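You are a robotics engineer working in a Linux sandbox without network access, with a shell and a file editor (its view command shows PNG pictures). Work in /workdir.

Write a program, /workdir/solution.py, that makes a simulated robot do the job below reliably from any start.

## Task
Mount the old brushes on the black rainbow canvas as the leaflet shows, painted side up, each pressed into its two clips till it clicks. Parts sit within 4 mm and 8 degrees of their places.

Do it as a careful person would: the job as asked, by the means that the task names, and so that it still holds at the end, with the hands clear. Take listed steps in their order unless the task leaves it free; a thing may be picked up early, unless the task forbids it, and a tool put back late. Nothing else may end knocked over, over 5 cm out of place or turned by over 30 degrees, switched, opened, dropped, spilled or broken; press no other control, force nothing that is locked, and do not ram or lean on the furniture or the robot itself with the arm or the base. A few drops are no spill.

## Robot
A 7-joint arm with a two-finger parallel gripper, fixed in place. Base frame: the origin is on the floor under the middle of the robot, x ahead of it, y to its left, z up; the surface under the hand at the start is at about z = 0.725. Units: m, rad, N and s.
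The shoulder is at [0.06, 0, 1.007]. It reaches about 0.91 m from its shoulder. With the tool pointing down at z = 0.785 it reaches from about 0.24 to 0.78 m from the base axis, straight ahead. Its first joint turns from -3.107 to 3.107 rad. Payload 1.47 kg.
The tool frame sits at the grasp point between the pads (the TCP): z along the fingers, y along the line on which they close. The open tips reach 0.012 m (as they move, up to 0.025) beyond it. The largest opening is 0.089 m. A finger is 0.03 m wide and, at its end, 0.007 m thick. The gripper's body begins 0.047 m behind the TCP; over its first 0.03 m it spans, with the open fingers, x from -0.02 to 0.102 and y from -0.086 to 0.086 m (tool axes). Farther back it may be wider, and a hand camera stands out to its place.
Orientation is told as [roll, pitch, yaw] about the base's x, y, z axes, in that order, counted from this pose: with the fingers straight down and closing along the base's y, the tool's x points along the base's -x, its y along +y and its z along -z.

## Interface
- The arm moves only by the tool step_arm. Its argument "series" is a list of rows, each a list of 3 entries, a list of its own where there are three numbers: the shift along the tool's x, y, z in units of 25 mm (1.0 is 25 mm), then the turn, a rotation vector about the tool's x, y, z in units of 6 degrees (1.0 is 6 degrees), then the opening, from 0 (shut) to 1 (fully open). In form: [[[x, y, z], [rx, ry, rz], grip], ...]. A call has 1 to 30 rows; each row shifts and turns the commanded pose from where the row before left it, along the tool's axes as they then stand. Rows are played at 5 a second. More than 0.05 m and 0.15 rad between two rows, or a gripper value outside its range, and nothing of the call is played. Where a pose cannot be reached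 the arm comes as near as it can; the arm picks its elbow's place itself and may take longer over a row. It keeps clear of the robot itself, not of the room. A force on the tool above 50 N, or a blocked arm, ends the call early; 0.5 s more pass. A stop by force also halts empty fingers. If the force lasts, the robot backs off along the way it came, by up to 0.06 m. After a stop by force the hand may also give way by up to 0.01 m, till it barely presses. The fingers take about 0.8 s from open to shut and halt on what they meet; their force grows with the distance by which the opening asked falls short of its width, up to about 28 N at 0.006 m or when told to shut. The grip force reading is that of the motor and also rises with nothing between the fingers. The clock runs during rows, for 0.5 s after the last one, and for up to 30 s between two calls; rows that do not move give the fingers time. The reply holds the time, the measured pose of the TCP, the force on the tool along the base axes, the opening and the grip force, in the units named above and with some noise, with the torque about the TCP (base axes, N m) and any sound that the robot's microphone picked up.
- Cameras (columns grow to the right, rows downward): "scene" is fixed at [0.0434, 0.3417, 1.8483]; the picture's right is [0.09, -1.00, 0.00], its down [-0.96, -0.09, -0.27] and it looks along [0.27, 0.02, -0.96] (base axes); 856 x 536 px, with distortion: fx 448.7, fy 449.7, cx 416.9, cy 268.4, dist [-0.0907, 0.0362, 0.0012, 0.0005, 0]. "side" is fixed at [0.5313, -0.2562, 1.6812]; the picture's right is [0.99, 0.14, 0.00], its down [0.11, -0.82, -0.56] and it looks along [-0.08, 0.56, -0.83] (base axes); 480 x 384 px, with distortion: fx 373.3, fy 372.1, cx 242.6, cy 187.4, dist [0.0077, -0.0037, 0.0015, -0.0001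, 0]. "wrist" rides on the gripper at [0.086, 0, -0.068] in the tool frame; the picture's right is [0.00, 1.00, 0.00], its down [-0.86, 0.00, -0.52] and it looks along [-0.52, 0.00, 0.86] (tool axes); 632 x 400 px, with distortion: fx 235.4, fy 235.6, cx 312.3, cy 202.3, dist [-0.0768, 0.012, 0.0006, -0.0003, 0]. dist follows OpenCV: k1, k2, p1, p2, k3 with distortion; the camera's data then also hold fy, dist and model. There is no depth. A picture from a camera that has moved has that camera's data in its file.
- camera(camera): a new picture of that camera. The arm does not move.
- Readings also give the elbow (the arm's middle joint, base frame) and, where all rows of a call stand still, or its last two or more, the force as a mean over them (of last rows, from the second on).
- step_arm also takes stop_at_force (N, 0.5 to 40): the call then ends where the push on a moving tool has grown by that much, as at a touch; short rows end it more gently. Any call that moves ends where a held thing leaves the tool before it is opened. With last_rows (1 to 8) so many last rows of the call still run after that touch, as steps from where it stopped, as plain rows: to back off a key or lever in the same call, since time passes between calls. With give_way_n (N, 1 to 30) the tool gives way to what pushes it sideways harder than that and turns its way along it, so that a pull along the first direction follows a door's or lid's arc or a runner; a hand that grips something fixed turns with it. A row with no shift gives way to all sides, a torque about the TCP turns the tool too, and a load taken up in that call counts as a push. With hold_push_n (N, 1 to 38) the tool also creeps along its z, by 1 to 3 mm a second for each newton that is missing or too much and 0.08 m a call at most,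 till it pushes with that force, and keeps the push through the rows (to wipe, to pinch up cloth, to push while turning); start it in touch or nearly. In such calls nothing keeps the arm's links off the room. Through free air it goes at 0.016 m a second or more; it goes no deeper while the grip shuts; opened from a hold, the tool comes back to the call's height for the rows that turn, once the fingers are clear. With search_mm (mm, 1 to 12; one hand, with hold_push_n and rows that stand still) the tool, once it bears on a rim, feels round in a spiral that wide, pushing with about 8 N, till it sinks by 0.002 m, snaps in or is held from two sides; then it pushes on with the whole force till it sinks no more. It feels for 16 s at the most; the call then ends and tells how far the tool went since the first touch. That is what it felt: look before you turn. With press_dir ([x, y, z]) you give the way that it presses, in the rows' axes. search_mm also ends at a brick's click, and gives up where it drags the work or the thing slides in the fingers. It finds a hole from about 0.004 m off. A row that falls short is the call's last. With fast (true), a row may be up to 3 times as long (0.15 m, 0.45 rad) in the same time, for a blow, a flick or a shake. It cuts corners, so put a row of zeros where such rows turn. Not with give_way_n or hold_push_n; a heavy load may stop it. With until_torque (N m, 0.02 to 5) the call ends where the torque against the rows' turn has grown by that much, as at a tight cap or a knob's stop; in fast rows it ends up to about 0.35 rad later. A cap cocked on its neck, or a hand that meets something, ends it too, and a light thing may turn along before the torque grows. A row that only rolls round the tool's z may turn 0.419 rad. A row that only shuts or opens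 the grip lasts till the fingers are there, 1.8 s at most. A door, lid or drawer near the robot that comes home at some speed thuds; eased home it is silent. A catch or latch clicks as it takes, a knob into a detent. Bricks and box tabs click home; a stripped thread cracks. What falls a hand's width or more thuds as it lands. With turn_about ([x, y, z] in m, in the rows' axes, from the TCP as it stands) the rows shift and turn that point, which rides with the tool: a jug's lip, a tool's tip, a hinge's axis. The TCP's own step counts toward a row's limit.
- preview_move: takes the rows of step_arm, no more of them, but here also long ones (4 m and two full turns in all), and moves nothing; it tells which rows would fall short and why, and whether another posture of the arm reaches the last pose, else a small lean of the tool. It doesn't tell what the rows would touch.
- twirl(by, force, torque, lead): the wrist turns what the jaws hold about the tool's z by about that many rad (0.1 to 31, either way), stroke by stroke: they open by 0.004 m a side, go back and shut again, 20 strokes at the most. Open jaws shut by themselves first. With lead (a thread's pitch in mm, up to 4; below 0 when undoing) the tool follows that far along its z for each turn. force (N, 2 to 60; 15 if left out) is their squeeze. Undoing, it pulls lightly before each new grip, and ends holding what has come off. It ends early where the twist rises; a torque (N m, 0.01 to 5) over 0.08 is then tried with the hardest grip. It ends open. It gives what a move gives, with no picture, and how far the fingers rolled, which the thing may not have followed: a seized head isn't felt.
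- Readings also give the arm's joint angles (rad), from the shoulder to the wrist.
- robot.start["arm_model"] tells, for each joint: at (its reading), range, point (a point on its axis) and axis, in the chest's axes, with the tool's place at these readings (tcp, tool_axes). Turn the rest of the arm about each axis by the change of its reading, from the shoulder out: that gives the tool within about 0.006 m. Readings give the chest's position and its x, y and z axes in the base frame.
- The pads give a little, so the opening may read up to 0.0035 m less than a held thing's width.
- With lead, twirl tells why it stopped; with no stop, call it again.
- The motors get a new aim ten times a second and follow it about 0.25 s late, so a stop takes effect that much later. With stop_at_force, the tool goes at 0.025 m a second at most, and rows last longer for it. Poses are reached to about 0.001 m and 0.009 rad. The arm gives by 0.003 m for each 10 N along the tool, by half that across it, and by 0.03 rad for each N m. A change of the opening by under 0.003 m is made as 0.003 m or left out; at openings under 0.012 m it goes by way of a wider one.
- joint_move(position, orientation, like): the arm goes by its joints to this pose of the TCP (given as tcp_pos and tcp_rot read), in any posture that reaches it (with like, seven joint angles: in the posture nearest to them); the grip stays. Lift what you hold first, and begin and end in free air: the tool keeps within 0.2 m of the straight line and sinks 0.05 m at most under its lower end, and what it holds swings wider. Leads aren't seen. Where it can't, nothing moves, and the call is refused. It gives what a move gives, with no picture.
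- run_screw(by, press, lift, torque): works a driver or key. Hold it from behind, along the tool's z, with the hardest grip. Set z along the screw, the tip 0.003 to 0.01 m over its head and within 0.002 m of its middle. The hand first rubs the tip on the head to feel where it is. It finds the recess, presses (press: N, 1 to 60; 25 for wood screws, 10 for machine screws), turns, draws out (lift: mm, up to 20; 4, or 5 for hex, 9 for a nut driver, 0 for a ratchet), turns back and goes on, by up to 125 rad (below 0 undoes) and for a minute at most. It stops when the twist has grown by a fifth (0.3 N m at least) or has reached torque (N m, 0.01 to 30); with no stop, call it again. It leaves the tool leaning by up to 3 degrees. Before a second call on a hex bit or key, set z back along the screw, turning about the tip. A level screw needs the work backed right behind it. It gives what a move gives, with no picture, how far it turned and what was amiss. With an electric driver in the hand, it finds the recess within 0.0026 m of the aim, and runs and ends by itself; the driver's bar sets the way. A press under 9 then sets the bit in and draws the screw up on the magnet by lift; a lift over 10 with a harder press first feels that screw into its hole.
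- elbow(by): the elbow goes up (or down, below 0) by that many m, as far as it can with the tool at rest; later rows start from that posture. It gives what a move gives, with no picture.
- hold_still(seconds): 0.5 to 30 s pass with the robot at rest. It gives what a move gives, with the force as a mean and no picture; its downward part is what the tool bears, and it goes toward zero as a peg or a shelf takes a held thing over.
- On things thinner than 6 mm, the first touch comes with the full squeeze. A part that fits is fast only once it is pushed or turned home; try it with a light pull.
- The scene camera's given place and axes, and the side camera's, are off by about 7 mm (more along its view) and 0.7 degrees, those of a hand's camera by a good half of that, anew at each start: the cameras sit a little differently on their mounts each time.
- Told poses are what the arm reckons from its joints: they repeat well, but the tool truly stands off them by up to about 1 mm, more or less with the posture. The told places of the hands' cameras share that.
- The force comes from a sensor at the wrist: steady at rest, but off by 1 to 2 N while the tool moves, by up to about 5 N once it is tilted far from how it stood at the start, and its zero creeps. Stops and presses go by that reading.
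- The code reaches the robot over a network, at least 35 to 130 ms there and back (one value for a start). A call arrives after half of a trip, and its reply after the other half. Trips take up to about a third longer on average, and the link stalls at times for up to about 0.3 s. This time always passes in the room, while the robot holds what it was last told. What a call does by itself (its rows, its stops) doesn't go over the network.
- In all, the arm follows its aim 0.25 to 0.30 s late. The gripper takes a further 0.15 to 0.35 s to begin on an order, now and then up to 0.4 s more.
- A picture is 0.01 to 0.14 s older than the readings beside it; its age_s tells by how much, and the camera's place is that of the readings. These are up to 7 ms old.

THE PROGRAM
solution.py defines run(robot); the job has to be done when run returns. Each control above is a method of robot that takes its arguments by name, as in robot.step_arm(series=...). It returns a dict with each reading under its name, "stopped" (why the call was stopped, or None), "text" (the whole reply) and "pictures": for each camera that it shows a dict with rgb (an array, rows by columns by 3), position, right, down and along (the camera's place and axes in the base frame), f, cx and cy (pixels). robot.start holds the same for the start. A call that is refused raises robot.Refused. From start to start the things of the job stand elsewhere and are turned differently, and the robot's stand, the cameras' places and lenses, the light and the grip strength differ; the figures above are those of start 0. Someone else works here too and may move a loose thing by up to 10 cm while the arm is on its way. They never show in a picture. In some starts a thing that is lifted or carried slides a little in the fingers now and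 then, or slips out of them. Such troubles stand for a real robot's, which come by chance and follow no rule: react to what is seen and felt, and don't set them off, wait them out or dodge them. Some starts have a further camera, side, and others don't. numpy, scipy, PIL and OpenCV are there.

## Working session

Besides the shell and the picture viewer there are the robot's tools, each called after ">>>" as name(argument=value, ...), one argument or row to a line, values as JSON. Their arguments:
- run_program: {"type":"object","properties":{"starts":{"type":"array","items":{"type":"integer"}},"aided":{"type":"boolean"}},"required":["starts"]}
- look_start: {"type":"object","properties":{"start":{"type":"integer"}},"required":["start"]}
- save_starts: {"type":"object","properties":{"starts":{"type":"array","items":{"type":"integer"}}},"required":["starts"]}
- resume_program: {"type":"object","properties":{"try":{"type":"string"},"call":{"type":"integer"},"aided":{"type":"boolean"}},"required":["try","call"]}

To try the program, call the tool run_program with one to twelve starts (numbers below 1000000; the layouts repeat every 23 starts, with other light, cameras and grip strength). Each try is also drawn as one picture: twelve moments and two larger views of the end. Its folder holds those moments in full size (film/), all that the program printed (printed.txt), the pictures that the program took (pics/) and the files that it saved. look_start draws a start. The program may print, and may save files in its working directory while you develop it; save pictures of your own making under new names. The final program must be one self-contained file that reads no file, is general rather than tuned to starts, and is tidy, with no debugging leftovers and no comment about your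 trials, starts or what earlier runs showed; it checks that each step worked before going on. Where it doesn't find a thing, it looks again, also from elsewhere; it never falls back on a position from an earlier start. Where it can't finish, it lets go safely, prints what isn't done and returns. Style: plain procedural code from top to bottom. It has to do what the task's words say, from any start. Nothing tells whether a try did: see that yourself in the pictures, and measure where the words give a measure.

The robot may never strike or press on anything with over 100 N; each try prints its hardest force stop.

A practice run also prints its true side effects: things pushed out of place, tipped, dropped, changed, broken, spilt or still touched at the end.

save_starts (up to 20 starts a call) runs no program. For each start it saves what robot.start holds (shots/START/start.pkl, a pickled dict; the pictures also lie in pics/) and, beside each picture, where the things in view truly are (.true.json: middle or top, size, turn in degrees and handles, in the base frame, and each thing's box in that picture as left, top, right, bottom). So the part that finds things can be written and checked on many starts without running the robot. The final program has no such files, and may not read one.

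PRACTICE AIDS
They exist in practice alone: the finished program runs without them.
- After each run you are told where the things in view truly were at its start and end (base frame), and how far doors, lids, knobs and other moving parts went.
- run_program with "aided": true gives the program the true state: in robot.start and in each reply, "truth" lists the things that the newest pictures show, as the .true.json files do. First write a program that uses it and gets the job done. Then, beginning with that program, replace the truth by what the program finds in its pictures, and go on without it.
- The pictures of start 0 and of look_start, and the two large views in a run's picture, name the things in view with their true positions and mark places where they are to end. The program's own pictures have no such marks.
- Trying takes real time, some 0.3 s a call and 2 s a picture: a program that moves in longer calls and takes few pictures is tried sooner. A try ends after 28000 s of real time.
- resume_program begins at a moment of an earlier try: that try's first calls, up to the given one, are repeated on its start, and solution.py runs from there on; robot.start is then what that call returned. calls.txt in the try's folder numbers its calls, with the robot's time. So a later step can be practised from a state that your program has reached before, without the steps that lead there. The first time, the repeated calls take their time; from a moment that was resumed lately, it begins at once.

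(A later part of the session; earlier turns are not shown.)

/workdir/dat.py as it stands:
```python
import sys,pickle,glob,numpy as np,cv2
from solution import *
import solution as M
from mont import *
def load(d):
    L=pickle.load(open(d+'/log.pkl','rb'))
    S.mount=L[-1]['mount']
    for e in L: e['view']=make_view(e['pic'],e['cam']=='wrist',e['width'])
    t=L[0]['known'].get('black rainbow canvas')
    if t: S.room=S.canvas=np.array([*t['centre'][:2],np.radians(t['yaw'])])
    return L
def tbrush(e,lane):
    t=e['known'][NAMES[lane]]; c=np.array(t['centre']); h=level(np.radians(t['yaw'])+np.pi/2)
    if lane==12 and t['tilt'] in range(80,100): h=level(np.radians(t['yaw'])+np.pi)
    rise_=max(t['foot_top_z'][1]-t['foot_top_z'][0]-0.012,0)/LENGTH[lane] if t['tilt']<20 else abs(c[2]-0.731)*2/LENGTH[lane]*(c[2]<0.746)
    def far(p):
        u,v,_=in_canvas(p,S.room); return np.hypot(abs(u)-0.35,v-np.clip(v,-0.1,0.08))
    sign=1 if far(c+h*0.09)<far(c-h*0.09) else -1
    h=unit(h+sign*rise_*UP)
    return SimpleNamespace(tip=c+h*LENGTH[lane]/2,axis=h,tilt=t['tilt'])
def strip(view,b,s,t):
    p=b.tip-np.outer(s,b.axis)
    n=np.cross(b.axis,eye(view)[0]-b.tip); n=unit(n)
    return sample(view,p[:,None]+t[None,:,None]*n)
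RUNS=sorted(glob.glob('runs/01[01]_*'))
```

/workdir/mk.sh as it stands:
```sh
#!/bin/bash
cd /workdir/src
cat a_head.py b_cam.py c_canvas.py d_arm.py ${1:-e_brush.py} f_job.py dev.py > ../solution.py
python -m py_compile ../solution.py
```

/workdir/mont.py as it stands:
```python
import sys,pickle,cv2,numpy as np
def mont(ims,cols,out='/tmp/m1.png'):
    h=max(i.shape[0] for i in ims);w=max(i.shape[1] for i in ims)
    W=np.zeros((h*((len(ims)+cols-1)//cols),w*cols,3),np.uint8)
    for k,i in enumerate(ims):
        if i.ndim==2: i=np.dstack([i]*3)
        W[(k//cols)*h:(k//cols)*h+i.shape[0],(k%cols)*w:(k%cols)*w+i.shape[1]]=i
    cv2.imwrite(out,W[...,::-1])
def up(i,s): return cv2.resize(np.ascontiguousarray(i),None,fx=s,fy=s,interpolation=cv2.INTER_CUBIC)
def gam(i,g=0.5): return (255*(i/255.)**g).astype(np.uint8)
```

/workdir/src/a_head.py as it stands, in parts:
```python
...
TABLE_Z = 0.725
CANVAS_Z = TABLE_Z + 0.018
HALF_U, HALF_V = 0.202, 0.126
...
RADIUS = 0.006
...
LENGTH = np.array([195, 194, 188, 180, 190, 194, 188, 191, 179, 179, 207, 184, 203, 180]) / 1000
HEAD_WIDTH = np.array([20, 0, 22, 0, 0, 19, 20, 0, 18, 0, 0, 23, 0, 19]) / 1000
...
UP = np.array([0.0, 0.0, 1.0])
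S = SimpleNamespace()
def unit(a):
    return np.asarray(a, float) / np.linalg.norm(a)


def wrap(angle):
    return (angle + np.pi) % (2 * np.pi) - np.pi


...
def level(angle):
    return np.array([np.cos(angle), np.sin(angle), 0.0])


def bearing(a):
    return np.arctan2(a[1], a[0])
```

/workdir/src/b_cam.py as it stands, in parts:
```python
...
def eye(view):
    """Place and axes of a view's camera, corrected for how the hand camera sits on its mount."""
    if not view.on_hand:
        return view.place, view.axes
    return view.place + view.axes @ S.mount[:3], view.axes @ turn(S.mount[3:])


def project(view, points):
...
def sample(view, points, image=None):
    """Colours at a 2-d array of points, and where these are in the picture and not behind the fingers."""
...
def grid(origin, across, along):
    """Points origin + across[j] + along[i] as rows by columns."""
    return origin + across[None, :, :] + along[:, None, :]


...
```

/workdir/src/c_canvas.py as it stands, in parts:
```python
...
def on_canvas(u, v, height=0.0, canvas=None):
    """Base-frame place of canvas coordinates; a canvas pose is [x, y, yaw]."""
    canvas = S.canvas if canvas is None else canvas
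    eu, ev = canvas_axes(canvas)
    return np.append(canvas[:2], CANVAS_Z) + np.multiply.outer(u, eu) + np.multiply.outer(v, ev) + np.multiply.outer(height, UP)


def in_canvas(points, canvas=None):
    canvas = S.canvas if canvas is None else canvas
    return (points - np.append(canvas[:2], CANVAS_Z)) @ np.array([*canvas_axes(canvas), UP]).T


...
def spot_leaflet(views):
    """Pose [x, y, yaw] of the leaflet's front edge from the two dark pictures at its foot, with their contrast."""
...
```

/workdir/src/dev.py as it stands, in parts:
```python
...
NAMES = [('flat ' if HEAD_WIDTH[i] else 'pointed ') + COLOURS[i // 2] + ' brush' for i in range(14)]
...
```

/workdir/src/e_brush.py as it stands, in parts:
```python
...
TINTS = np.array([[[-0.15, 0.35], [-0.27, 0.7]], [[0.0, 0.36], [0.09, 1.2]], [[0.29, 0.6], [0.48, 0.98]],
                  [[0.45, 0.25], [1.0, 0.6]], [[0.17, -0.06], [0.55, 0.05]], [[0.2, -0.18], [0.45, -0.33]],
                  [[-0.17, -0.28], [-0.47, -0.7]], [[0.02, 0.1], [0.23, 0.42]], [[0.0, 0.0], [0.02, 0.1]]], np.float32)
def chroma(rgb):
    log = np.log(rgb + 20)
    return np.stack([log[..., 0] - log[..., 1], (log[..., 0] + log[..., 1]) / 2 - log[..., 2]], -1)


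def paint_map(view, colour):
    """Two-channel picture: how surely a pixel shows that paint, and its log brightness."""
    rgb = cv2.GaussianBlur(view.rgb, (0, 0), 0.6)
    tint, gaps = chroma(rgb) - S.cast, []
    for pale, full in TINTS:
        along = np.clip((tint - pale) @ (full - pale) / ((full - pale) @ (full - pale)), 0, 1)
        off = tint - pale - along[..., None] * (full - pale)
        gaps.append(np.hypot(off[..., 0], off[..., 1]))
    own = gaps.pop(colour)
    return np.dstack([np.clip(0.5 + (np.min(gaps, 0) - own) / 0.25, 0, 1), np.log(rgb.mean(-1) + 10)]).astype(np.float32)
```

```bash
cd /workdir; cat >> src/e_brush.py <<'EOF'


def half_width(lane, s):
    """Half of a brush's width and of its thickness at distances s from the handle's tip."""
    back = LENGTH[lane] - s
    handle = np.minimum(np.interp(s, [0, 0.03, 0.045], [0.0031, 0.0053, RADIUS]), np.interp(back, [0.068, 0.08], [0.0046, RADIUS]))
    if HEAD_WIDTH[lane]:
        head = [np.interp(back, [0.025, 0.068], [end, 0.0046]) for end in (HEAD_WIDTH[lane] / 2, 0.0022)]
    else:
        head = [np.interp(back, [0, 0.005, 0.015, 0.057, 0.068], [0.0008, 0.003, 0.0055, RADIUS, 0.0046])] * 2
    return [np.where(back > 0.068, handle, size) for size in head]


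def brush_axes(poses):
    yaw, pitch = poses[..., 3], poses[..., 4]
    return np.stack([np.cos(yaw) * np.cos(pitch), np.sin(yaw) * np.cos(pitch), np.sin(pitch)], -1)


def outline_match(views, maps, lane, poses, margin):
    """How well brush poses [x, y, z, yaw, pitch] match, by the contrast across their outlines: from 0 to about 1."""
    length = LENGTH[lane]
    s = np.linspace(0.003, length - 0.003, 36)
    wide, thick = half_width(lane, s)
    axis = brush_axes(poses)
    line = poses[:, None, :3] + (length / 2 - s)[:, None] * axis[:, None]
    bare = np.concatenate([np.tile(np.where(s < length - 0.025, 0.8, 0), 2), [1, 1, 1, 0, 0, 0]])
    weight = np.append(np.ones(2 * len(s)), [2, 2, 2, 1, 1, 1])
    total, number = 0, 0
    for view, image in zip(views, maps):
        side = np.cross(axis, eye(view)[0] - poses[:, :3])
        side /= np.linalg.norm(side, axis=1, keepdims=True)
        half = np.sqrt(wide ** 2 + (thick ** 2 - wide ** 2) * side[:, 2:] ** 2)
        points = []
        for out in (-margin, margin):
            flank = np.maximum(half + out, 0)[..., None] * side[:, None]
            ends = [poses[:, :3] + sign * (length / 2 + out) * axis + t * spread * side
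                    for sign, spread in ((1, 0.0012), (-1, HEAD_WIDTH[lane] / 4)) for t in (-1, 0, 1)]
            points += [line - flank, line + flank, np.stack(ends, 1)]
        values, seen = sample(view, np.concatenate(points, 1), image)
        (inside, outside), seen = np.split(values, 2, 1), np.logical_and(*np.split(seen, 2, 1))
        darker = np.clip((outside[..., 1] - inside[..., 1]) / 0.9, 0, 1) * bare
        contrast = np.maximum(inside[..., 0] - outside[..., 0], darker * (1 - outside[..., 0]))
        total, number = total + (contrast * seen) @ weight, number + seen @ weight
    return total / (number + 0.1 * weight.sum())


def fit_brush(views, maps, lane, pose, spread, margins):
    """Refines a brush pose by drawing poses round the best ones so far. Gives the pose and its match."""
    chance, scatter = np.random.default_rng(0), np.diag(np.square(spread))
    for margin in margins:
        poses = chance.multivariate_normal(pose, scatter, 200, method="eigh")
        sunk = np.maximum(TABLE_Z + 0.003 + np.abs(np.sin(poses[:, 4])) * LENGTH[lane] / 2 - poses[:, 2], 0)
        best = poses[np.argsort(20 * sunk - outline_match(views, maps, lane, poses, margin))[:20]]
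        scatter = (best - pose).T @ (best - pose) / len(best) + np.diag(np.square(margin * np.array([0.1, 0.1, 0.1, 1.5, 1.5])))
        pose = best.mean(0)
    return pose, outline_match(views, maps, lane, pose[None], margins[-1])[0]


def loose_ground(points, lane):
    """Where a loose brush may lie: on the table, but not on the leaflet, the paint or the lanes that are filled."""
    u, v, _ = np.moveaxis(in_canvas(points), -1, 0)
    across, back, _ = np.moveaxis(in_canvas(points, S.leaflet), -1, 0)
    filled = np.isin(np.round(u / 0.027 + 6.5), S.mounted)
    on_paint = (np.abs(u) < HALF_U + 0.004) & (np.abs(v) < HALF_V + 0.006) & ((v < -0.055) | filled)
    return (np.abs(u) < 0.63) & (v > -0.27) & (v < 0.42) & ~on_paint & ~((np.abs(across) < 0.22) & (back > -0.005))


def spot_bars(views, maps, lane, count):
    """Rough poses of the strongest bars of paint on the table."""
    step = 0.0025
    u, v = np.meshgrid(np.arange(-0.65, 0.65, step), np.arange(-0.3, 0.42, step))
    x, y = np.meshgrid(*[np.arange(-34, 35) * step] * 2)
    best, poses = np.zeros(u.shape, np.float32), np.zeros(u.shape + (5,))
    for height in (-0.012, 0.006, 0.02):
        points = on_canvas(u, v, height)
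        paint, number = 0, 0.5
        for view, image in zip(views, maps):
            values, seen = sample(view, points, image[..., 0].copy())
            weight = seen * (eye(view)[0][2] - CANVAS_Z) ** 2 / ((eye(view)[0] - points) ** 2).sum(-1) * 2
            paint, number = paint + values * weight, number + weight
        paint = (paint / number * loose_ground(points, lane)).astype(np.float32)
        for angle in np.radians(np.arange(0, 180, 7.5)):
            along, off = np.abs(x * np.cos(angle) + y * np.sin(angle)), np.abs(y * np.cos(angle) - x * np.sin(angle))
            core, flank = (along < 0.08) & (off < 0.006), (along < 0.08) & (off > 0.012) & (off < 0.02)
            response = cv2.filter2D(paint, -1, (core / core.sum() - flank / flank.sum()).astype(np.float32))
            better = response > best
            best[better], poses[better, :3], poses[better, 3] = response[better], points[better], S.canvas[2] + angle
    bars = []
    while len(bars) < count and best.max() > 0.06:
        pose = poses[np.unravel_index(best.argmax(), best.shape)].copy()
        along, off = ((poses[..., :3] - pose[:3]) @ np.array([level(pose[3]), level(pose[3] + np.pi / 2)]).T).transpose(2, 0, 1)
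        best[(np.abs(along) < 0.17) & (np.abs(off) < 0.012 + 0.08 * np.abs(along))] = 0
        bars.append(pose)
    return bars


def match_both_types(views, maps, lane, pose):
    """Fits the flat and the pointed brush of a lane's colour to a bar, either way round: {lane: (pose, match)}."""
    fits = {}
    for kind in (lane, lane ^ 1):
        for flip in (0, np.pi):
            poses = np.array([pose + [*(slide * level(pose[3] + swing)), swing + flip, 0]
                              for slide in np.arange(-0.072, 0.073, 0.006) for swing in (-0.06, -0.03, 0, 0.03, 0.06)])
            first = poses[outline_match(views, maps, kind, poses, 0.004).argmax()]
            fit = fit_brush(views, maps, kind, first, [0.004, 0.004, 0.007, 0.03, 0.08], [0.004] * 3 + [0.0025] * 3)
            if kind not in fits or fit[1] > fits[kind][1]:
                fits[kind] = fit
    return fits
EOF
./mk.sh; cat >> dat.py <<'EOF'
def setup(L):
    rgb,seen=sample(L[1]['view'],on_canvas(*np.meshgrid(np.linspace(-0.18,0.18,40),np.linspace(0.04,0.07,5))))
    S.cast=(np.median(chroma(rgb)[seen],0)-[0,-0.035]).astype(np.float32)
    S.survey=[e['view'] for e in L if e['tag'][0]=='survey'][-7:]
    S.leaflet=spot_leaflet(S.survey)[0]; S.mounted=[]
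    return [e for e in L if e['tag'][0]=='survey'][-1]
def perr(pose,e,lane):
    b=tbrush(e,lane); c=b.tip-b.axis*LENGTH[lane]/2; d=pose[:3]-c; h=unit(b.axis*[1,1,0])
    return np.array([d@h*1000,d@np.cross(UP,h)*1000,d[2]*1000,np.degrees(wrap(pose[3]-bearing(b.axis))),np.degrees(pose[4]-np.arcsin(b.axis[2]))]).round(1)
EOF
cat > v11.py <<'EOF'
from dat import *
import time
for d in sys.argv[1:]:
    L=load(d);e=setup(L);t0=time.time()
    for c in range(7):
        maps=[paint_map(v,c) for v in S.survey]
        bars=spot_bars(S.survey,maps,2*c,4)
        for b in bars:
            f=match_both_types(S.survey,maps,2*c,b)
            k=min((2*c,2*c+1),key=lambda k:np.linalg.norm(perr(f[k][0],e,k)[:2]))
            print(d[5:],k,'own %.2f other %.2f'%(f[k][1],f[k^1][1]),perr(f[k][0],e,k),tbrush(e,k).tilt)
    print(time.time()-t0)
EOF
python v11.py runs/011_start8
```

```text
011_start8 0 own 0.84 other 0.78 [ 1.2 -0.1  1.3 -0.1 -1.2] 0
011_start8 0 own 0.74 other 0.64 [-2.3 -2.3  3.9  0.2 -1.4] 0
011_start8 1 own 0.70 other 0.57 [ 1.8 -0.3 -4.3 -0.9 -2.8] 0
011_start8 0 own 0.57 other 0.59 [ -48.8   -1.1    1.2 -177.3    1. ] 0
011_start8 2 own 0.59 other 0.58 [-1.4  0.5  0.7 -1.4  1. ] 0
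011_start8 3 own 0.56 other 0.48 [   6.9   -2.6   -2.  -178.5    1.8] 0
011_start8 2 own 0.52 other 0.56 [17.9  2.1 -9.3 -0.  -1.8] 0
011_start8 2 own 0.38 other 0.42 [  -5.5 -146.4   -1.   175.6    0.5] 0
011_start8 5 own 0.61 other 0.62 [ 0.1  1.1  1.3 -0.9 -0.7] 0
011_start8 4 own 0.60 other 0.56 [ 1.5 -0.8 -2.3 -0.2  0.1] 0
011_start8 4 own 0.47 other 0.52 [14.6 -8.5  5.7 -1.   2.9] 0
011_start8 5 own 0.45 other 0.46 [-33.5   7.6   9.2  -5.6  -7.9] 0
011_start8 6 own 0.92 other 0.69 [-0.2  0.3 -0.2 -0.5 -0.8] 0
011_start8 7 own 0.93 other 0.75 [ 0.6  0.1 -1.6 -0.1 -1.1] 0
011_start8 6 own 0.53 other 0.56 [-31.5   1.8   1.8 175.5  10.7] 0
011_start8 6 own 0.36 other 0.39 [ -56.8   -2.1   -0.1 -172.7  -11.6] 0
011_start8 9 own 0.73 other 0.68 [ -3.2   1.4  -0.1 179.3   0.4] 135
011_start8 8 own 0.63 other 0.64 [ 0.7 -0.8 -1.   0.7 -0.3] 0
011_start8 8 own 0.46 other 0.45 [  5.1 -90.   -1.5  -1.    1. ] 0
011_start8 9 own 0.63 other 0.58 [-12.9   2.5   1.7 178.1   2.1] 135
011_start8 10 own 0.78 other 0.66 [ 2.7 -1.2 -1.1 -0.1 -0.8] 0
011_start8 11 own 0.67 other 0.49 [ 0.1 -0.6 -2.3  0.3 -1.2] 0
011_start8 10 own 0.50 other 0.48 [-10.1 -14.7  36.3  -2.1   4.5] 0
011_start8 10 own 0.34 other 0.40 [-968.2   -1.8    4.1  -96.6    0.9] 0
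011_start8 12 own 0.93 other 0.82 [ 0.3  0.1  0.9 -0.4 -0.5] 0
011_start8 13 own 0.94 other 0.72 [-0.2 -0.8 -1.7  0.2 -0.9] 0
011_start8 12 own 0.93 other 0.82 [ 0.3  0.   0.7 -0.3 -0.5] 0
011_start8 13 own 0.63 other 0.61 [-29.9   1.3   9.5  -1.8 -11.2] 0
20.9962375164032
```

```bash
cd /workdir; cat > v12.py <<'EOF'
from dat import *
s=np.arange(-0.012,0.222,0.001);t=np.arange(-0.016,0.0161,0.001)
ims=[]
for d in sys.argv[2:]:
  L=load(d);e=setup(L)
  for lane in map(int,sys.argv[1].split(',')):
    b=tbrush(e,lane);c=b.tip-b.axis*0.09
    vs=sorted(S.survey,key=lambda v:np.linalg.norm(eye(v)[0]-c)+(1-strip(v,b,s,t)[1].mean()))[:3]
    for v in vs:
        rgb,seen=strip(v,b,s,t);m=paint_map(v,lane//2)
        p=b.tip-np.outer(s,b.axis);n=unit(np.cross(b.axis,eye(v)[0]-b.tip))
        pm=sample(v,p[:,None]+t[None,:,None]*n,m)[0][...,0]
        rgb[~seen]*=0.5
        ims.append(up(np.hstack([rgb,np.dstack([pm*255]*3)]).clip(0,255).astype(np.uint8),1.5))
mont(ims,18)
EOF
python v12.py 2,3,4,5,8,9 runs/011_start8 runs/011_start20 runs/010_start0
```

```text
(no output)
```

View /tmp/m1.png

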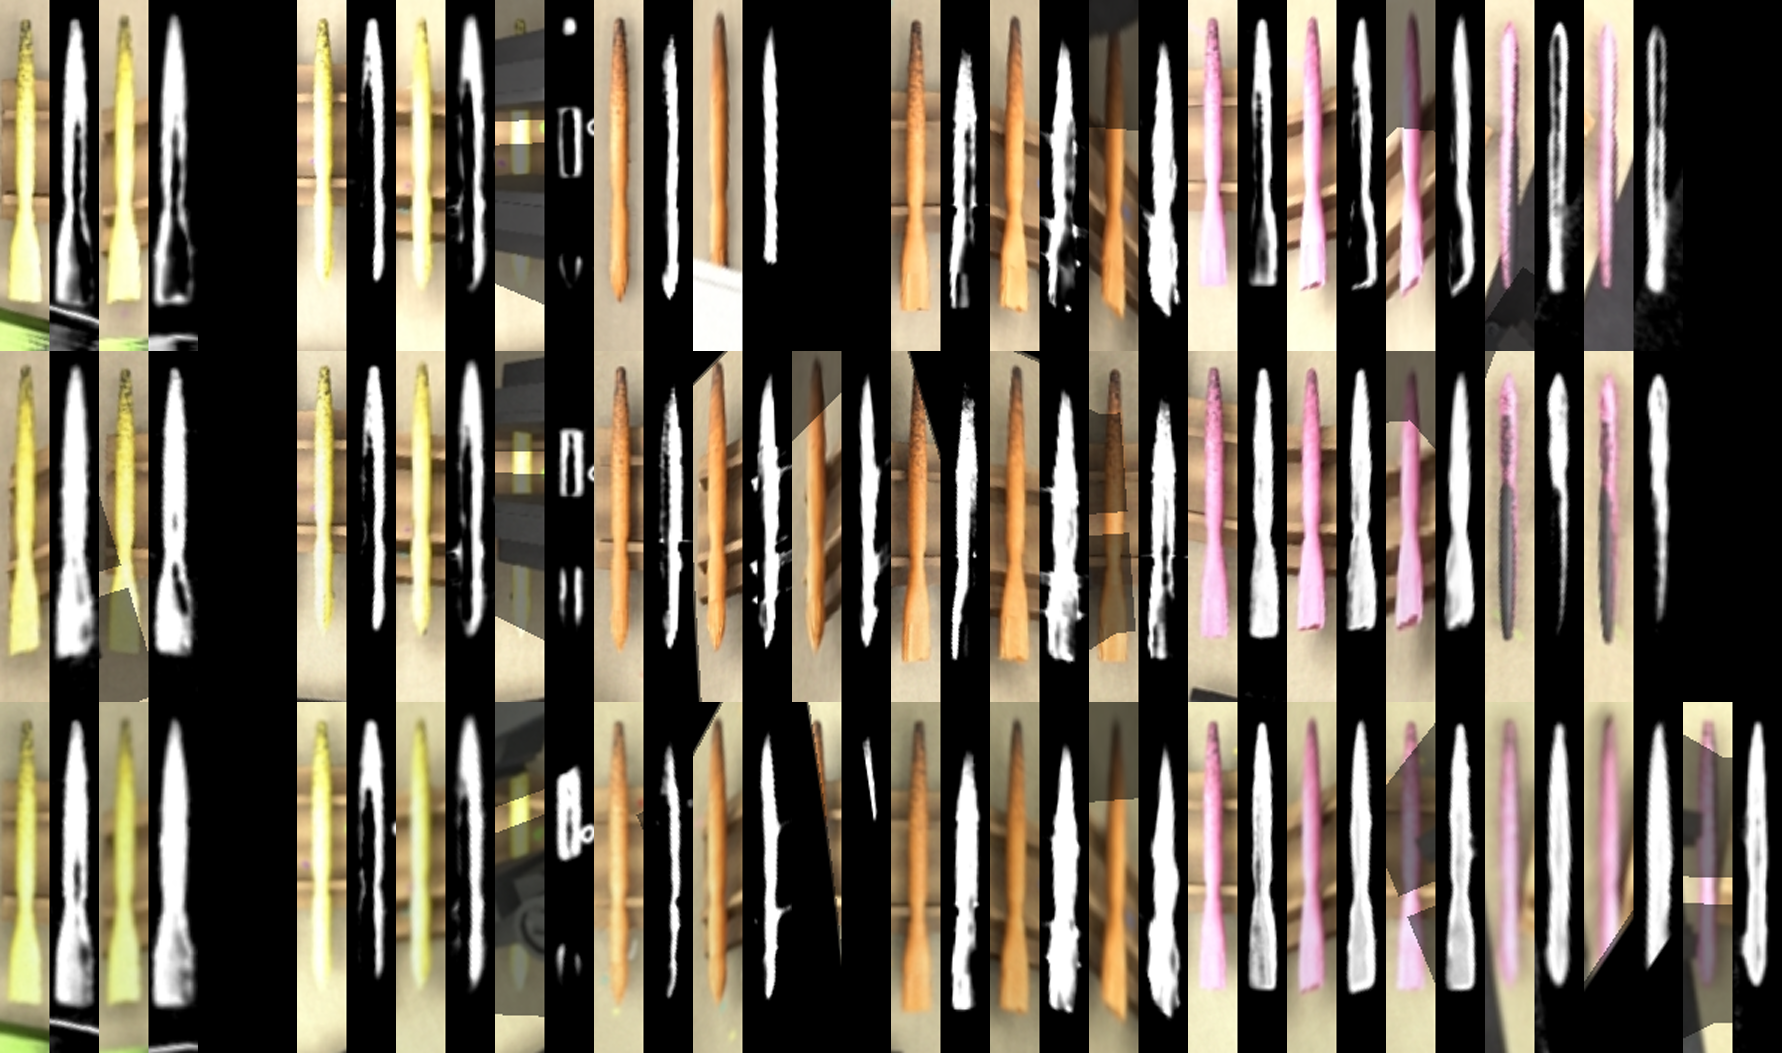

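```bash
cd /workdir; python - <<'EOF'
p='src/e_brush.py';s=open(p).read()
s=s.replace('''    """Two-channel picture: how surely a pixel shows that paint, and its log brightness."""''','''    """Picture with four channels: how surely a pixel shows that paint, its chroma and its log brightness."""''')
s=s.replace('''np.log(rgb.mean(-1) + 10)]).astype(np.float32)''','''tint, 0.35 * np.log(rgb.mean(-1) + 10)]).astype(np.float32)''')
s=s.replace('''    bare = np.concatenate([np.tile(np.where(s < length - 0.025, 0.8, 0), 2), [1, 1, 1, 0, 0, 0]])
''','')
s=s.replace('''        darker = np.clip((outside[..., 1] - inside[..., 1]) / 0.9, 0, 1) * bare
        contrast = np.maximum(inside[..., 0] - outside[..., 0], darker * (1 - outside[..., 0]))
''','''        step = np.tanh(np.linalg.norm(inside[..., 1:] - outside[..., 1:], axis=-1) / 0.3)
        contrast = 0.35 * (inside[..., 0] - outside[..., 0]) + 0.65 * step * (1 - outside[..., 0])
''')
a=s.index('def match_both_types')
s=s[:a]+'''def tip_darkness(views, maps, lane, pose):
    """How much darker the handle's end is than the head, from -1 to 1."""
    along = LENGTH[lane] / 2 - np.linspace(0.003, 0.025, 12)
    points = pose[:3] + np.array([along, -along])[..., None] * brush_axes(pose)
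    values, seen = map(np.array, zip(*[sample(view, points, image) for view, image in zip(views, maps)]))
    seen = seen.all(1)
    return np.tanh(((values[:, 1, :, 3] - values[:, 0, :, 3]) * seen).sum() / (seen.sum() + 1) / 0.12)


def match_both_types(views, maps, lane, pose):
    """Fits the flat and the pointed brush of a lane's colour to a bar, either way round: {lane: (pose, match)}."""
    line = pose[:3] + np.linspace(-0.1, 0.1, 11)[None, :, None] * level(pose[3])
    merit = [sample(view, line)[1].mean() ** 2 / np.linalg.norm(eye(view)[0] - pose[:3]) for view in views]
    chosen = [i for i in np.argsort(merit)[::-1][:3] if merit[i] >= 0.4 * max(merit)]
    views, maps, fits = [views[i] for i in chosen], [maps[i] for i in chosen], {}
    for kind in (lane, lane ^ 1):
        for flip in (0, np.pi):
            poses = np.array([pose + [*(slide * level(pose[3] + swing)), swing + flip, 0]
                              for slide in np.arange(-0.072, 0.073, 0.004) for swing in (-0.06, -0.03, 0, 0.03, 0.06)])
            first = poses[outline_match(views, maps, kind, poses, 0.004).argmax()]
            fit, match = fit_brush(views, maps, kind, first, [0.005, 0.005, 0.008, 0.03, 0.1], [0.004] * 3 + [0.003] * 3 + [0.002] * 4)
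            match += 0.1 * tip_darkness(views, maps, kind, fit)
            if kind not in fits or match > fits[kind][1]:
                fits[kind] = (fit, match)
    return fits
'''
open(p,'w').write(s)
EOF
./mk.sh; cat > v11.py <<'EOF'
from dat import *
import time
for d in sys.argv[1:]:
    L=load(d);e=setup(L);t0=time.time();out=[];junk=[]
    for c in range(7):
        maps=[paint_map(v,c) for v in S.survey]
        bars=spot_bars(S.survey,maps,2*c,4);got={}
        for b in bars:
            f=match_both_types(S.survey,maps,2*c,b)
            k=min((2*c,2*c+1),key=lambda k:np.linalg.norm(perr(f[k][0],e,k)[:2]))
            er=perr(f[k][0],e,k)
            if abs(er[1])>25 or abs(er[0])>150: junk.append('%d:%.2f'%(c,max(f[k][1],f[k^1][1])));continue
            if k not in got or f[k][1]>got[k][0]: got[k]=(f[k][1],f[k^1][1],er)
        for k in (2*c,2*c+1):
            if k not in got: out.append('%d MISSING'%k);continue
            o,x,er=got[k];bad=(np.abs(er)>[4,3,4,2,3]).any()
            out.append('%d:%d/%d'%(k,o*100,(o-x)*100)+(' %s t%d'%(er,tbrush(e,k).tilt) if bad else ''))
    print(d[5:],' '.join(out),'| junk',' '.join(junk),'%.0fs'%(time.time()-t0),flush=True)
EOF
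export OMP_NUM_THREADS=1; (python v11.py runs/010* runs/011_start{1,16,17} > /tmp/a1 &  python v11.py runs/011_start{18,20,4,8,9} > /tmp/a2; wait); cat /tmp/a1 /tmp/a2
```

```text
010_start0 0:72/7 1:77/10 2:56/0 [  7.4  -8.3  31.1   4.8 -21.4] t0 3:43/3 [ 0.  -2.8  6.   2.3 -3.1] t0 4:59/10 5:64/5 6:79/10 7:79/10 8:80/16 9:64/2 [ 35.8 -16.7  42.5  -3.1   7.6] t45 10:71/0 11:82/18 12:95/6 13:92/20 | junk 2:0.43 5:0.45 16s
010_start13 0:74/10 1:66/4 2:55/3 [ 1.3 -1.4  9.   1.4 -5.5] t0 3:46/3 4:84/11 5:83/16 6:91/20 7:86/11 8:80/15 9 MISSING 10:80/14 11:81/19 12:95/9 13:92/21 | junk 2:0.41 3:0.26 4:0.62 4:0.65 4:0.65 15s
011_start1 0:68/10 1:81/11 2:61/0 [  4.3 -10.5  27.9   6.3 -18.6] t0 3:57/5 4:77/3 [-11.3  -0.5  -0.4  -0.2   0.3] t7 5:68/9 6:91/19 [-1.4 -0.2 -3.6  0.5 23.9] t14 7:82/9 8:81/12 9:71/2 10:70/6 11:84/20 12:86/9 13:93/20 | junk  15s
011_start16 0:84/7 1:87/13 2:67/-2 [ 2.4 -2.9 11.8  0.9 -7.2] t0 3:48/-1 [ 1.7 -2.8  4.9  1.9 -0.4] t0 4:82/7 5:80/15 6:92/20 7:91/13 8:87/14 9:78/5 10:82/17 11:88/24 12:85/0 [-26.6  10.7   2.4 -21.4  -1.6] t88 13:97/15 | junk 0:0.32 1:0.59 3:0.12 3:0.44 16s
011_start17 0:79/11 1:83/12 2:65/7 3:41/0 [  9.8  15.1  31.5 -11.3 -22.4] t0 4:87/13 5:81/15 6:90/18 7:81/1 8:74/7 9:73/4 10:82/15 11:87/17 [-0.3 -0.7 -4.2  0.5 -3. ] t0 12:55/1 13:92/13 | junk 0:0.25 0:0.29 16s
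011_start18 0:82/11 1:83/12 2:64/-1 [ 2.6 -3.   9.9  1.7 -5.3] t12 3:44/-1 4:64/9 5:70/9 6:93/22 7:86/9 8:85/8 [-0.3 -0.2  0.7  2.4 -2. ] t23 9:76/5 10:85/16 [ 2.9  1.7 -5.7  0.5 -4.2] t0 11:84/25 [-1.3 -0.3  0.2 -0.   7. ] t3 12:85/4 13:95/21 | junk 0:0.40 5:0.50 15s
011_start20 0:76/9 1:86/14 [ 0.6  0.4 13.8 -0.2 -6.6] t8 2:63/1 [ 1.1 -7.9 14.9  3.8 -8.2] t0 3:57/13 4:68/9 5:68/5 6:90/18 7:91/9 8:81/12 9:62/4 [ -2.3   0.7  -0.7 179.7  -0. ] t180 10:84/18 11:84/19 12:98/12 13:92/21 | junk 5:0.45 15s
011_start4 0:79/11 1:83/12 [-1.  -0.2 -4.4 -0.4 -2.7] t0 2:61/7 [-0.5 -4.   7.5  1.8 -3.9] t11 3:60/2 4:70/10 [ 2.8  0.2 -6.2  0.6 -2.7] t0 5:76/14 6:86/19 7:81/9 8:81/10 [-1.6 -2.4  6.1 -2.6  5.7] t0 9:67/2 10:84/15 11:87/20 12:89/14 [ 0.5 -5.5 13.9  1.6 -9. ] t0 13:91/33 | junk 5:0.69 15s
011_start8 0:78/13 [-2.7 -6.5 19.5 -4.9 12.7] t0 1:74/8 2:56/5 [ 2.1 -2.   6.8  0.7 -4.4] t0 3:57/9 [ 0.1 -2.2  4.5  0.9 -2.6] t0 4:69/6 5:65/5 6:93/25 7:88/14 8:71/9 9:62/3 [ -2.4   0.8  -1.  179.2   0.1] t135 10:79/8 11:78/19 12:98/9 13:94/19 | junk 1:0.49 4:0.64 5:0.45 15s
011_start9 0:76/10 1:79/10 2:62/7 [11.7  4.3 10.2  1.8  3.2] t29 3:62/8 [ 0.1 -1.9  2.6  0.5 -4.7] t2 4:82/13 5:74/2 [ 3.1  0.7  0.2  0.6 -6.5] t0 6:90/9 7:91/10 8:86/13 9:77/8 10:84/15 11:89/18 [-0.5 -0.  -4.9  0.8 -3.2] t0 12:96/12 [ 1.7  0.7 -4.9 -0.  -2.3] t0 13:96/14 | junk 0:0.39 4:0.65 5:0.48 15s
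```

```bash
cd /workdir; python - <<'EOF'
p='src/e_brush.py';s=open(p).read()
s=s.replace('def paint_map(view, colour):','def paint_map(view, colours):')
s=s.replace('shows that paint,','shows one of these paints,')
s=s.replace('''    own = gaps.pop(colour)
    return np.dstack([np.clip(0.5 + (np.min(gaps, 0) - own) / 0.25, 0, 1), tint,''','''    own, other = np.min([gaps[k] for k in colours], 0), np.min(np.delete(gaps, colours, 0), 0)
    return np.dstack([np.clip(0.5 + (other - own) / 0.25, 0, 1), tint,''')
s=s.replace('''        sunk = np.maximum(TABLE_Z + 0.003 + np.abs(np.sin(poses[:, 4])) * LENGTH[lane] / 2 - poses[:, 2], 0)
        best = poses[np.argsort(20 * sunk - outline_match(views, maps, lane, poses, margin))[:20]]
''','''        slant = np.abs(np.sin(poses[:, 4])) * LENGTH[lane] / 2
        unlikely = 20 * np.maximum(TABLE_Z + 0.003 + slant - poses[:, 2], 0) + 10 * np.maximum(poses[:, 2] - highest, 0) + 2 * slant
        best = poses[np.argsort(unlikely - outline_match(views, maps, lane, poses, margin))[:20]]
''')
s=s.replace('''    for margin in margins:
        poses = chance''','''    highest = CANVAS_Z + (0.025 if np.all(np.abs(in_canvas(pose[:3])[:2]) < [HALF_U + 0.08, HALF_V + 0.08]) else 0.008)
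    for margin in margins:
        poses = chance''')
s=s.replace('def loose_ground(points, lane)','def loose_ground(points)').replace('loose_ground(points, lane)','loose_ground(points)')
s=s.replace('''def spot_bars(views, maps, lane, count):
    """Rough poses of the strongest bars of paint on the table."""
    step = 0.0025''','''def spot_bars(views):
    """Rough poses of the strongest bars of paint on the table."""
    step, maps = 0.0025, [paint_map(view, range(7))[..., 0].copy() for view in views]''')
s=s.replace("image[..., 0].copy())","image)").replace("len(bars) < count and best.max() > 0.06","len(bars) < 24 and best.max() > 0.12")
a=s.index('def match_both_types')
s=s[:a]+'''def paint_colour(views, pose):
    """The paint that a bar's most colourful pixels show."""
    points = grid(pose[:3], np.outer(np.linspace(-0.004, 0.004, 5), level(pose[3] + np.pi / 2)),
                  np.outer(np.linspace(-0.08, 0.08, 60), brush_axes(pose)))
    tint = np.concatenate([chroma(rgb[seen]) - S.cast for rgb, seen in (sample(view, points) for view in views)] + [np.zeros((1, 2))])
    vivid = np.linalg.norm(tint - TINTS[7, 0] - np.outer(np.clip(tint[:, 1] - 0.1, 0, 0.3), [0.65, 1]), axis=1)
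    hue = bearing(tint[vivid >= np.percentile(vivid, 70)].mean(0))
    return int(np.abs(wrap(bearing(TINTS[:7].mean(1).T) - hue)).argmin())


def match_both_types(views, maps, colour, pose):
    """Fits the flat and the pointed brush of a colour to a bar, either way round: {lane: (pose, match)}."""
    fits = {}
    for lane in (2 * colour, 2 * colour + 1):
        for flip in (0, np.pi):
            poses = np.array([pose + [*(slide * level(pose[3] + swing)), swing + flip, 0]
                              for slide in np.arange(-0.072, 0.073, 0.004) for swing in (-0.06, -0.03, 0, 0.03, 0.06)])
            first = poses[outline_match(views, maps, lane, poses, 0.004).argmax()]
            fit, match = fit_brush(views, maps, lane, first, [0.005, 0.005, 0.008, 0.03, 0.1], [0.004] * 3 + [0.003] * 3 + [0.002] * 4)
            match += 0.1 * tip_darkness(views, maps, lane, fit)
            if lane not in fits or match > fits[lane][1]:
                fits[lane] = (fit, match)
    return fits


def spot_brushes(views):
    """All loose brushes in the pictures, each as {lane: (pose, match)} for the two lanes of its colour."""
    found, maps = [], {}
    for bar in spot_bars(views):
        line = bar[:3] + np.linspace(-0.1, 0.1, 11)[None, :, None] * level(bar[3])
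        merit = [sample(view, line)[1].mean() ** 2 / np.linalg.norm(eye(view)[0] - bar[:3]) for view in views]
        chosen = [i for i in np.argsort(merit)[::-1][:3] if merit[i] >= 0.3 * max(merit)]
        colour = paint_colour([views[i] for i in chosen], bar)
        for i in chosen:
            if (i, colour) not in maps:
                maps[i, colour] = paint_map(views[i], [colour])
        found.append(match_both_types([views[i] for i in chosen], [maps[i, colour] for i in chosen], colour, bar))
    return found
'''
open(p,'w').write(s)
EOF
./mk.sh; cat > v11.py <<'EOF'
from dat import *
import time
for d in sys.argv[1:]:
    L=load(d);e=setup(L);t0=time.time();out=[];junk=[];got={}
    for f in spot_brushes(S.survey):
        c=min(f)//2
        k=min((2*c,2*c+1),key=lambda k:np.linalg.norm(perr(f[k][0],e,k)[:2]))
        er=perr(f[k][0],e,k)
        if abs(er[1])>25 or abs(er[0])>150: junk.append('%d:%.2f%s'%(c,max(f[k][1],f[k^1][1]),(in_canvas(f[k][0][:3])*1000).astype(int)));continue
        if k not in got or f[k][1]>got[k][0]: got[k]=(f[k][1],f[k^1][1],er)
    for k in range(14):
        if k not in got: out.append('%d MISSING %s'%(k,(in_canvas(np.array(e['known'][NAMES[k]]['centre']))*1000).astype(int)));continue
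        o,x,er=got[k];bad=(np.abs(er)>[6,4,7,3,6]).any()
        out.append('%d:%d/%d'%(k,o*100,(o-x)*100)+(' %s t%d'%(er,tbrush(e,k).tilt) if bad else ''))
    print(d[5:],' '.join(out),'| junk',' '.join(junk),'%.0fs'%(time.time()-t0),flush=True)
EOF
cat > par.sh <<'EOF'
#!/bin/bash
# par.sh script dirs...
export OMP_NUM_THREADS=1 OPENBLAS_NUM_THREADS=1
s=$1; shift; n=$#; h=$(( (n+1)/2 ))
python $s "${@:1:$h}" > /tmp/a1 2>&1 & python $s "${@:$((h+1))}" > /tmp/a2 2>&1; wait; cat /tmp/a1 /tmp/a2
EOF
chmod +x par.sh; ./par.sh v11.py runs/01[01]*
```

```text
010_start0 0:72/10 1:77/10 2:49/4 3:48/8 4:60/9 5:63/5 6:79/10 7:79/10 8:80/16 9:61/0 [16.2 -7.5 19.4 -1.7  4.1] t45 10:84/25 11:82/23 12:95/6 13:91/23 | junk 5:0.47[-630  128  -13] 10s
010_start13 0:74/10 1:66/4 2:53/6 3:46/4 4:84/11 5:83/16 6:91/20 7:86/11 8:81/15 9:59/1 [ 17.  -17.3  19.5  -2.9   3.9] t0 10:80/13 11:81/25 12:96/9 13:92/23 | junk 1:0.29[ -70 -122    0] 9s
011_start1 0:64/5 1:81/11 2:55/8 [ 8.  -1.7  1.9  1.9 -5.4] t0 3:57/6 4:81/7 5:75/14 6:90/19 [-1.2 -0.4 -4.2  0.3 23.2] t14 7:82/9 8:82/16 9:71/2 10:70/7 11:84/25 12:84/0 [-10.6   0.3  -0.8  -0.6   1.2] t0 13:92/23 | junk 5:0.40[-610   72    7] 9s
011_start16 0:84/14 1:87/13 2:64/11 3:48/1 4:82/7 5:80/16 6:92/20 7:91/13 8:87/14 9:78/5 10:84/18 11:88/29 12:85/0 [-26.8  10.9   2.2 -21.6  -1.3] t88 13:97/23 | junk 0:0.47[-344  -89   -3] 5:0.40[-621  153    7] 10s
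011_start17 0:78/14 1:84/15 2:64/11 3:32/-1 [-43.2  11.1  24.1  -0.6  -0.9] t0 4:83/6 5:83/9 6:90/18 7:81/2 8:74/21 9:73/5 10:82/15 11:86/26 12:54/4 13:92/24 | junk 3:0.30[ 124 -134    0] 1:0.34[ -57 -124   -2] 11s
011_start18 0:82/14 1:83/12 2:62/14 3:44/0 4:65/9 5:68/6 6:93/22 7:86/9 8:85/7 9:76/5 10:85/17 11:84/25 12:85/4 13:95/26 | junk  11s
011_start20 0:76/9 1:85/13 2:57/3 3:57/14 4:68/10 5:67/4 6:90/18 7:91/9 8:80/14 9:62/4 [ -2.4   0.7  -0.7 179.8   0.1] t180 10:84/18 11:84/27 12:98/12 13:92/24 | junk 2:0.33[-388  -12    7] 5:0.47[-602   76    4] 10s
011_start4 0:79/16 1:82/12 2:61/10 3:59/5 4:70/11 5:77/14 6:86/19 7:81/9 8:79/6 9:67/1 10:84/14 11:87/27 12:81/-1 [-38.9  -3.2   1.4  -0.    0.1] t0 13:91/23 | junk 5:0.43[-619   97    7] 10s
011_start8 0:78/13 1:74/8 2:55/5 3:56/13 4:69/6 5:65/5 6:93/22 7:88/14 8:71/9 9:62/3 [ -2.6   0.8  -0.8 179.3   0. ] t135 10:79/8 11:78/22 12:98/9 13:94/25 | junk 5:0.48[-604  112    7] 9s
011_start9 0:76/10 1:79/10 2:62/7 [12.7  4.5 10.6  2.1  3.7] t29 3:61/8 4:82/13 5:71/13 6:89/8 7:95/14 8:86/13 9:77/8 10:83/15 11:89/28 12:97/11 13:96/25 | junk 5:0.48[-618   98    7] 9s
```

```bash
cd /workdir; cat > v13.py <<'EOF'
from dat import *
ims=[]
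for a in sys.argv[1:]:
  d,lane=a.split(':');lane=int(lane);L=load(glob.glob('runs/'+d)[-1]);e=setup(L);b=tbrush(e,lane);c=b.tip-b.axis*0.09
  line=c+np.linspace(-0.1,0.1,11)[None,:,None]*b.axis
  merit=[sample(v,line)[1].mean()**2/np.linalg.norm(eye(v)[0]-c) for v in S.survey]
  print(a,np.round(merit,2))
  for i in np.argsort(merit)[::-1][:3]:
    v=S.survey[i];p=project(v,c[None])[0].astype(int);im=np.pad(v.rgb.astype(np.uint8),((100,100),(100,100),(0,0)))
    x,y=np.clip(p,0,[631,399])
    ims.append(up(im[y+25:y+175,x:x+200],1.5))
mont(ims,6)
EOF
python v13.py 011_start4:12 011_start1:12 011_start17:3 011_start17:12 010_start13:9 010_start0:9 011_start16:12 011_start18:3
```

```text
011_start4:12 [0.34 0.   0.   2.74 0.   0.   1.63]
011_start1:12 [0.38 0.   0.   2.82 0.   0.   1.82]
011_start17:3 [1.64 0.   1.41 0.   0.   0.74 0.64]
011_start17:12 [0.14 0.   0.   2.7  0.   0.   1.79]
010_start13:9 [1.7  0.   0.24 0.   0.   0.35 0.  ]
010_start0:9 [1.85 0.   0.85 0.   0.   0.2  0.  ]
011_start16:12 [0.12 0.   0.   2.69 0.   0.   1.62]
011_start18:3 [0.62 0.19 1.53 0.   0.   1.51 2.23]
```

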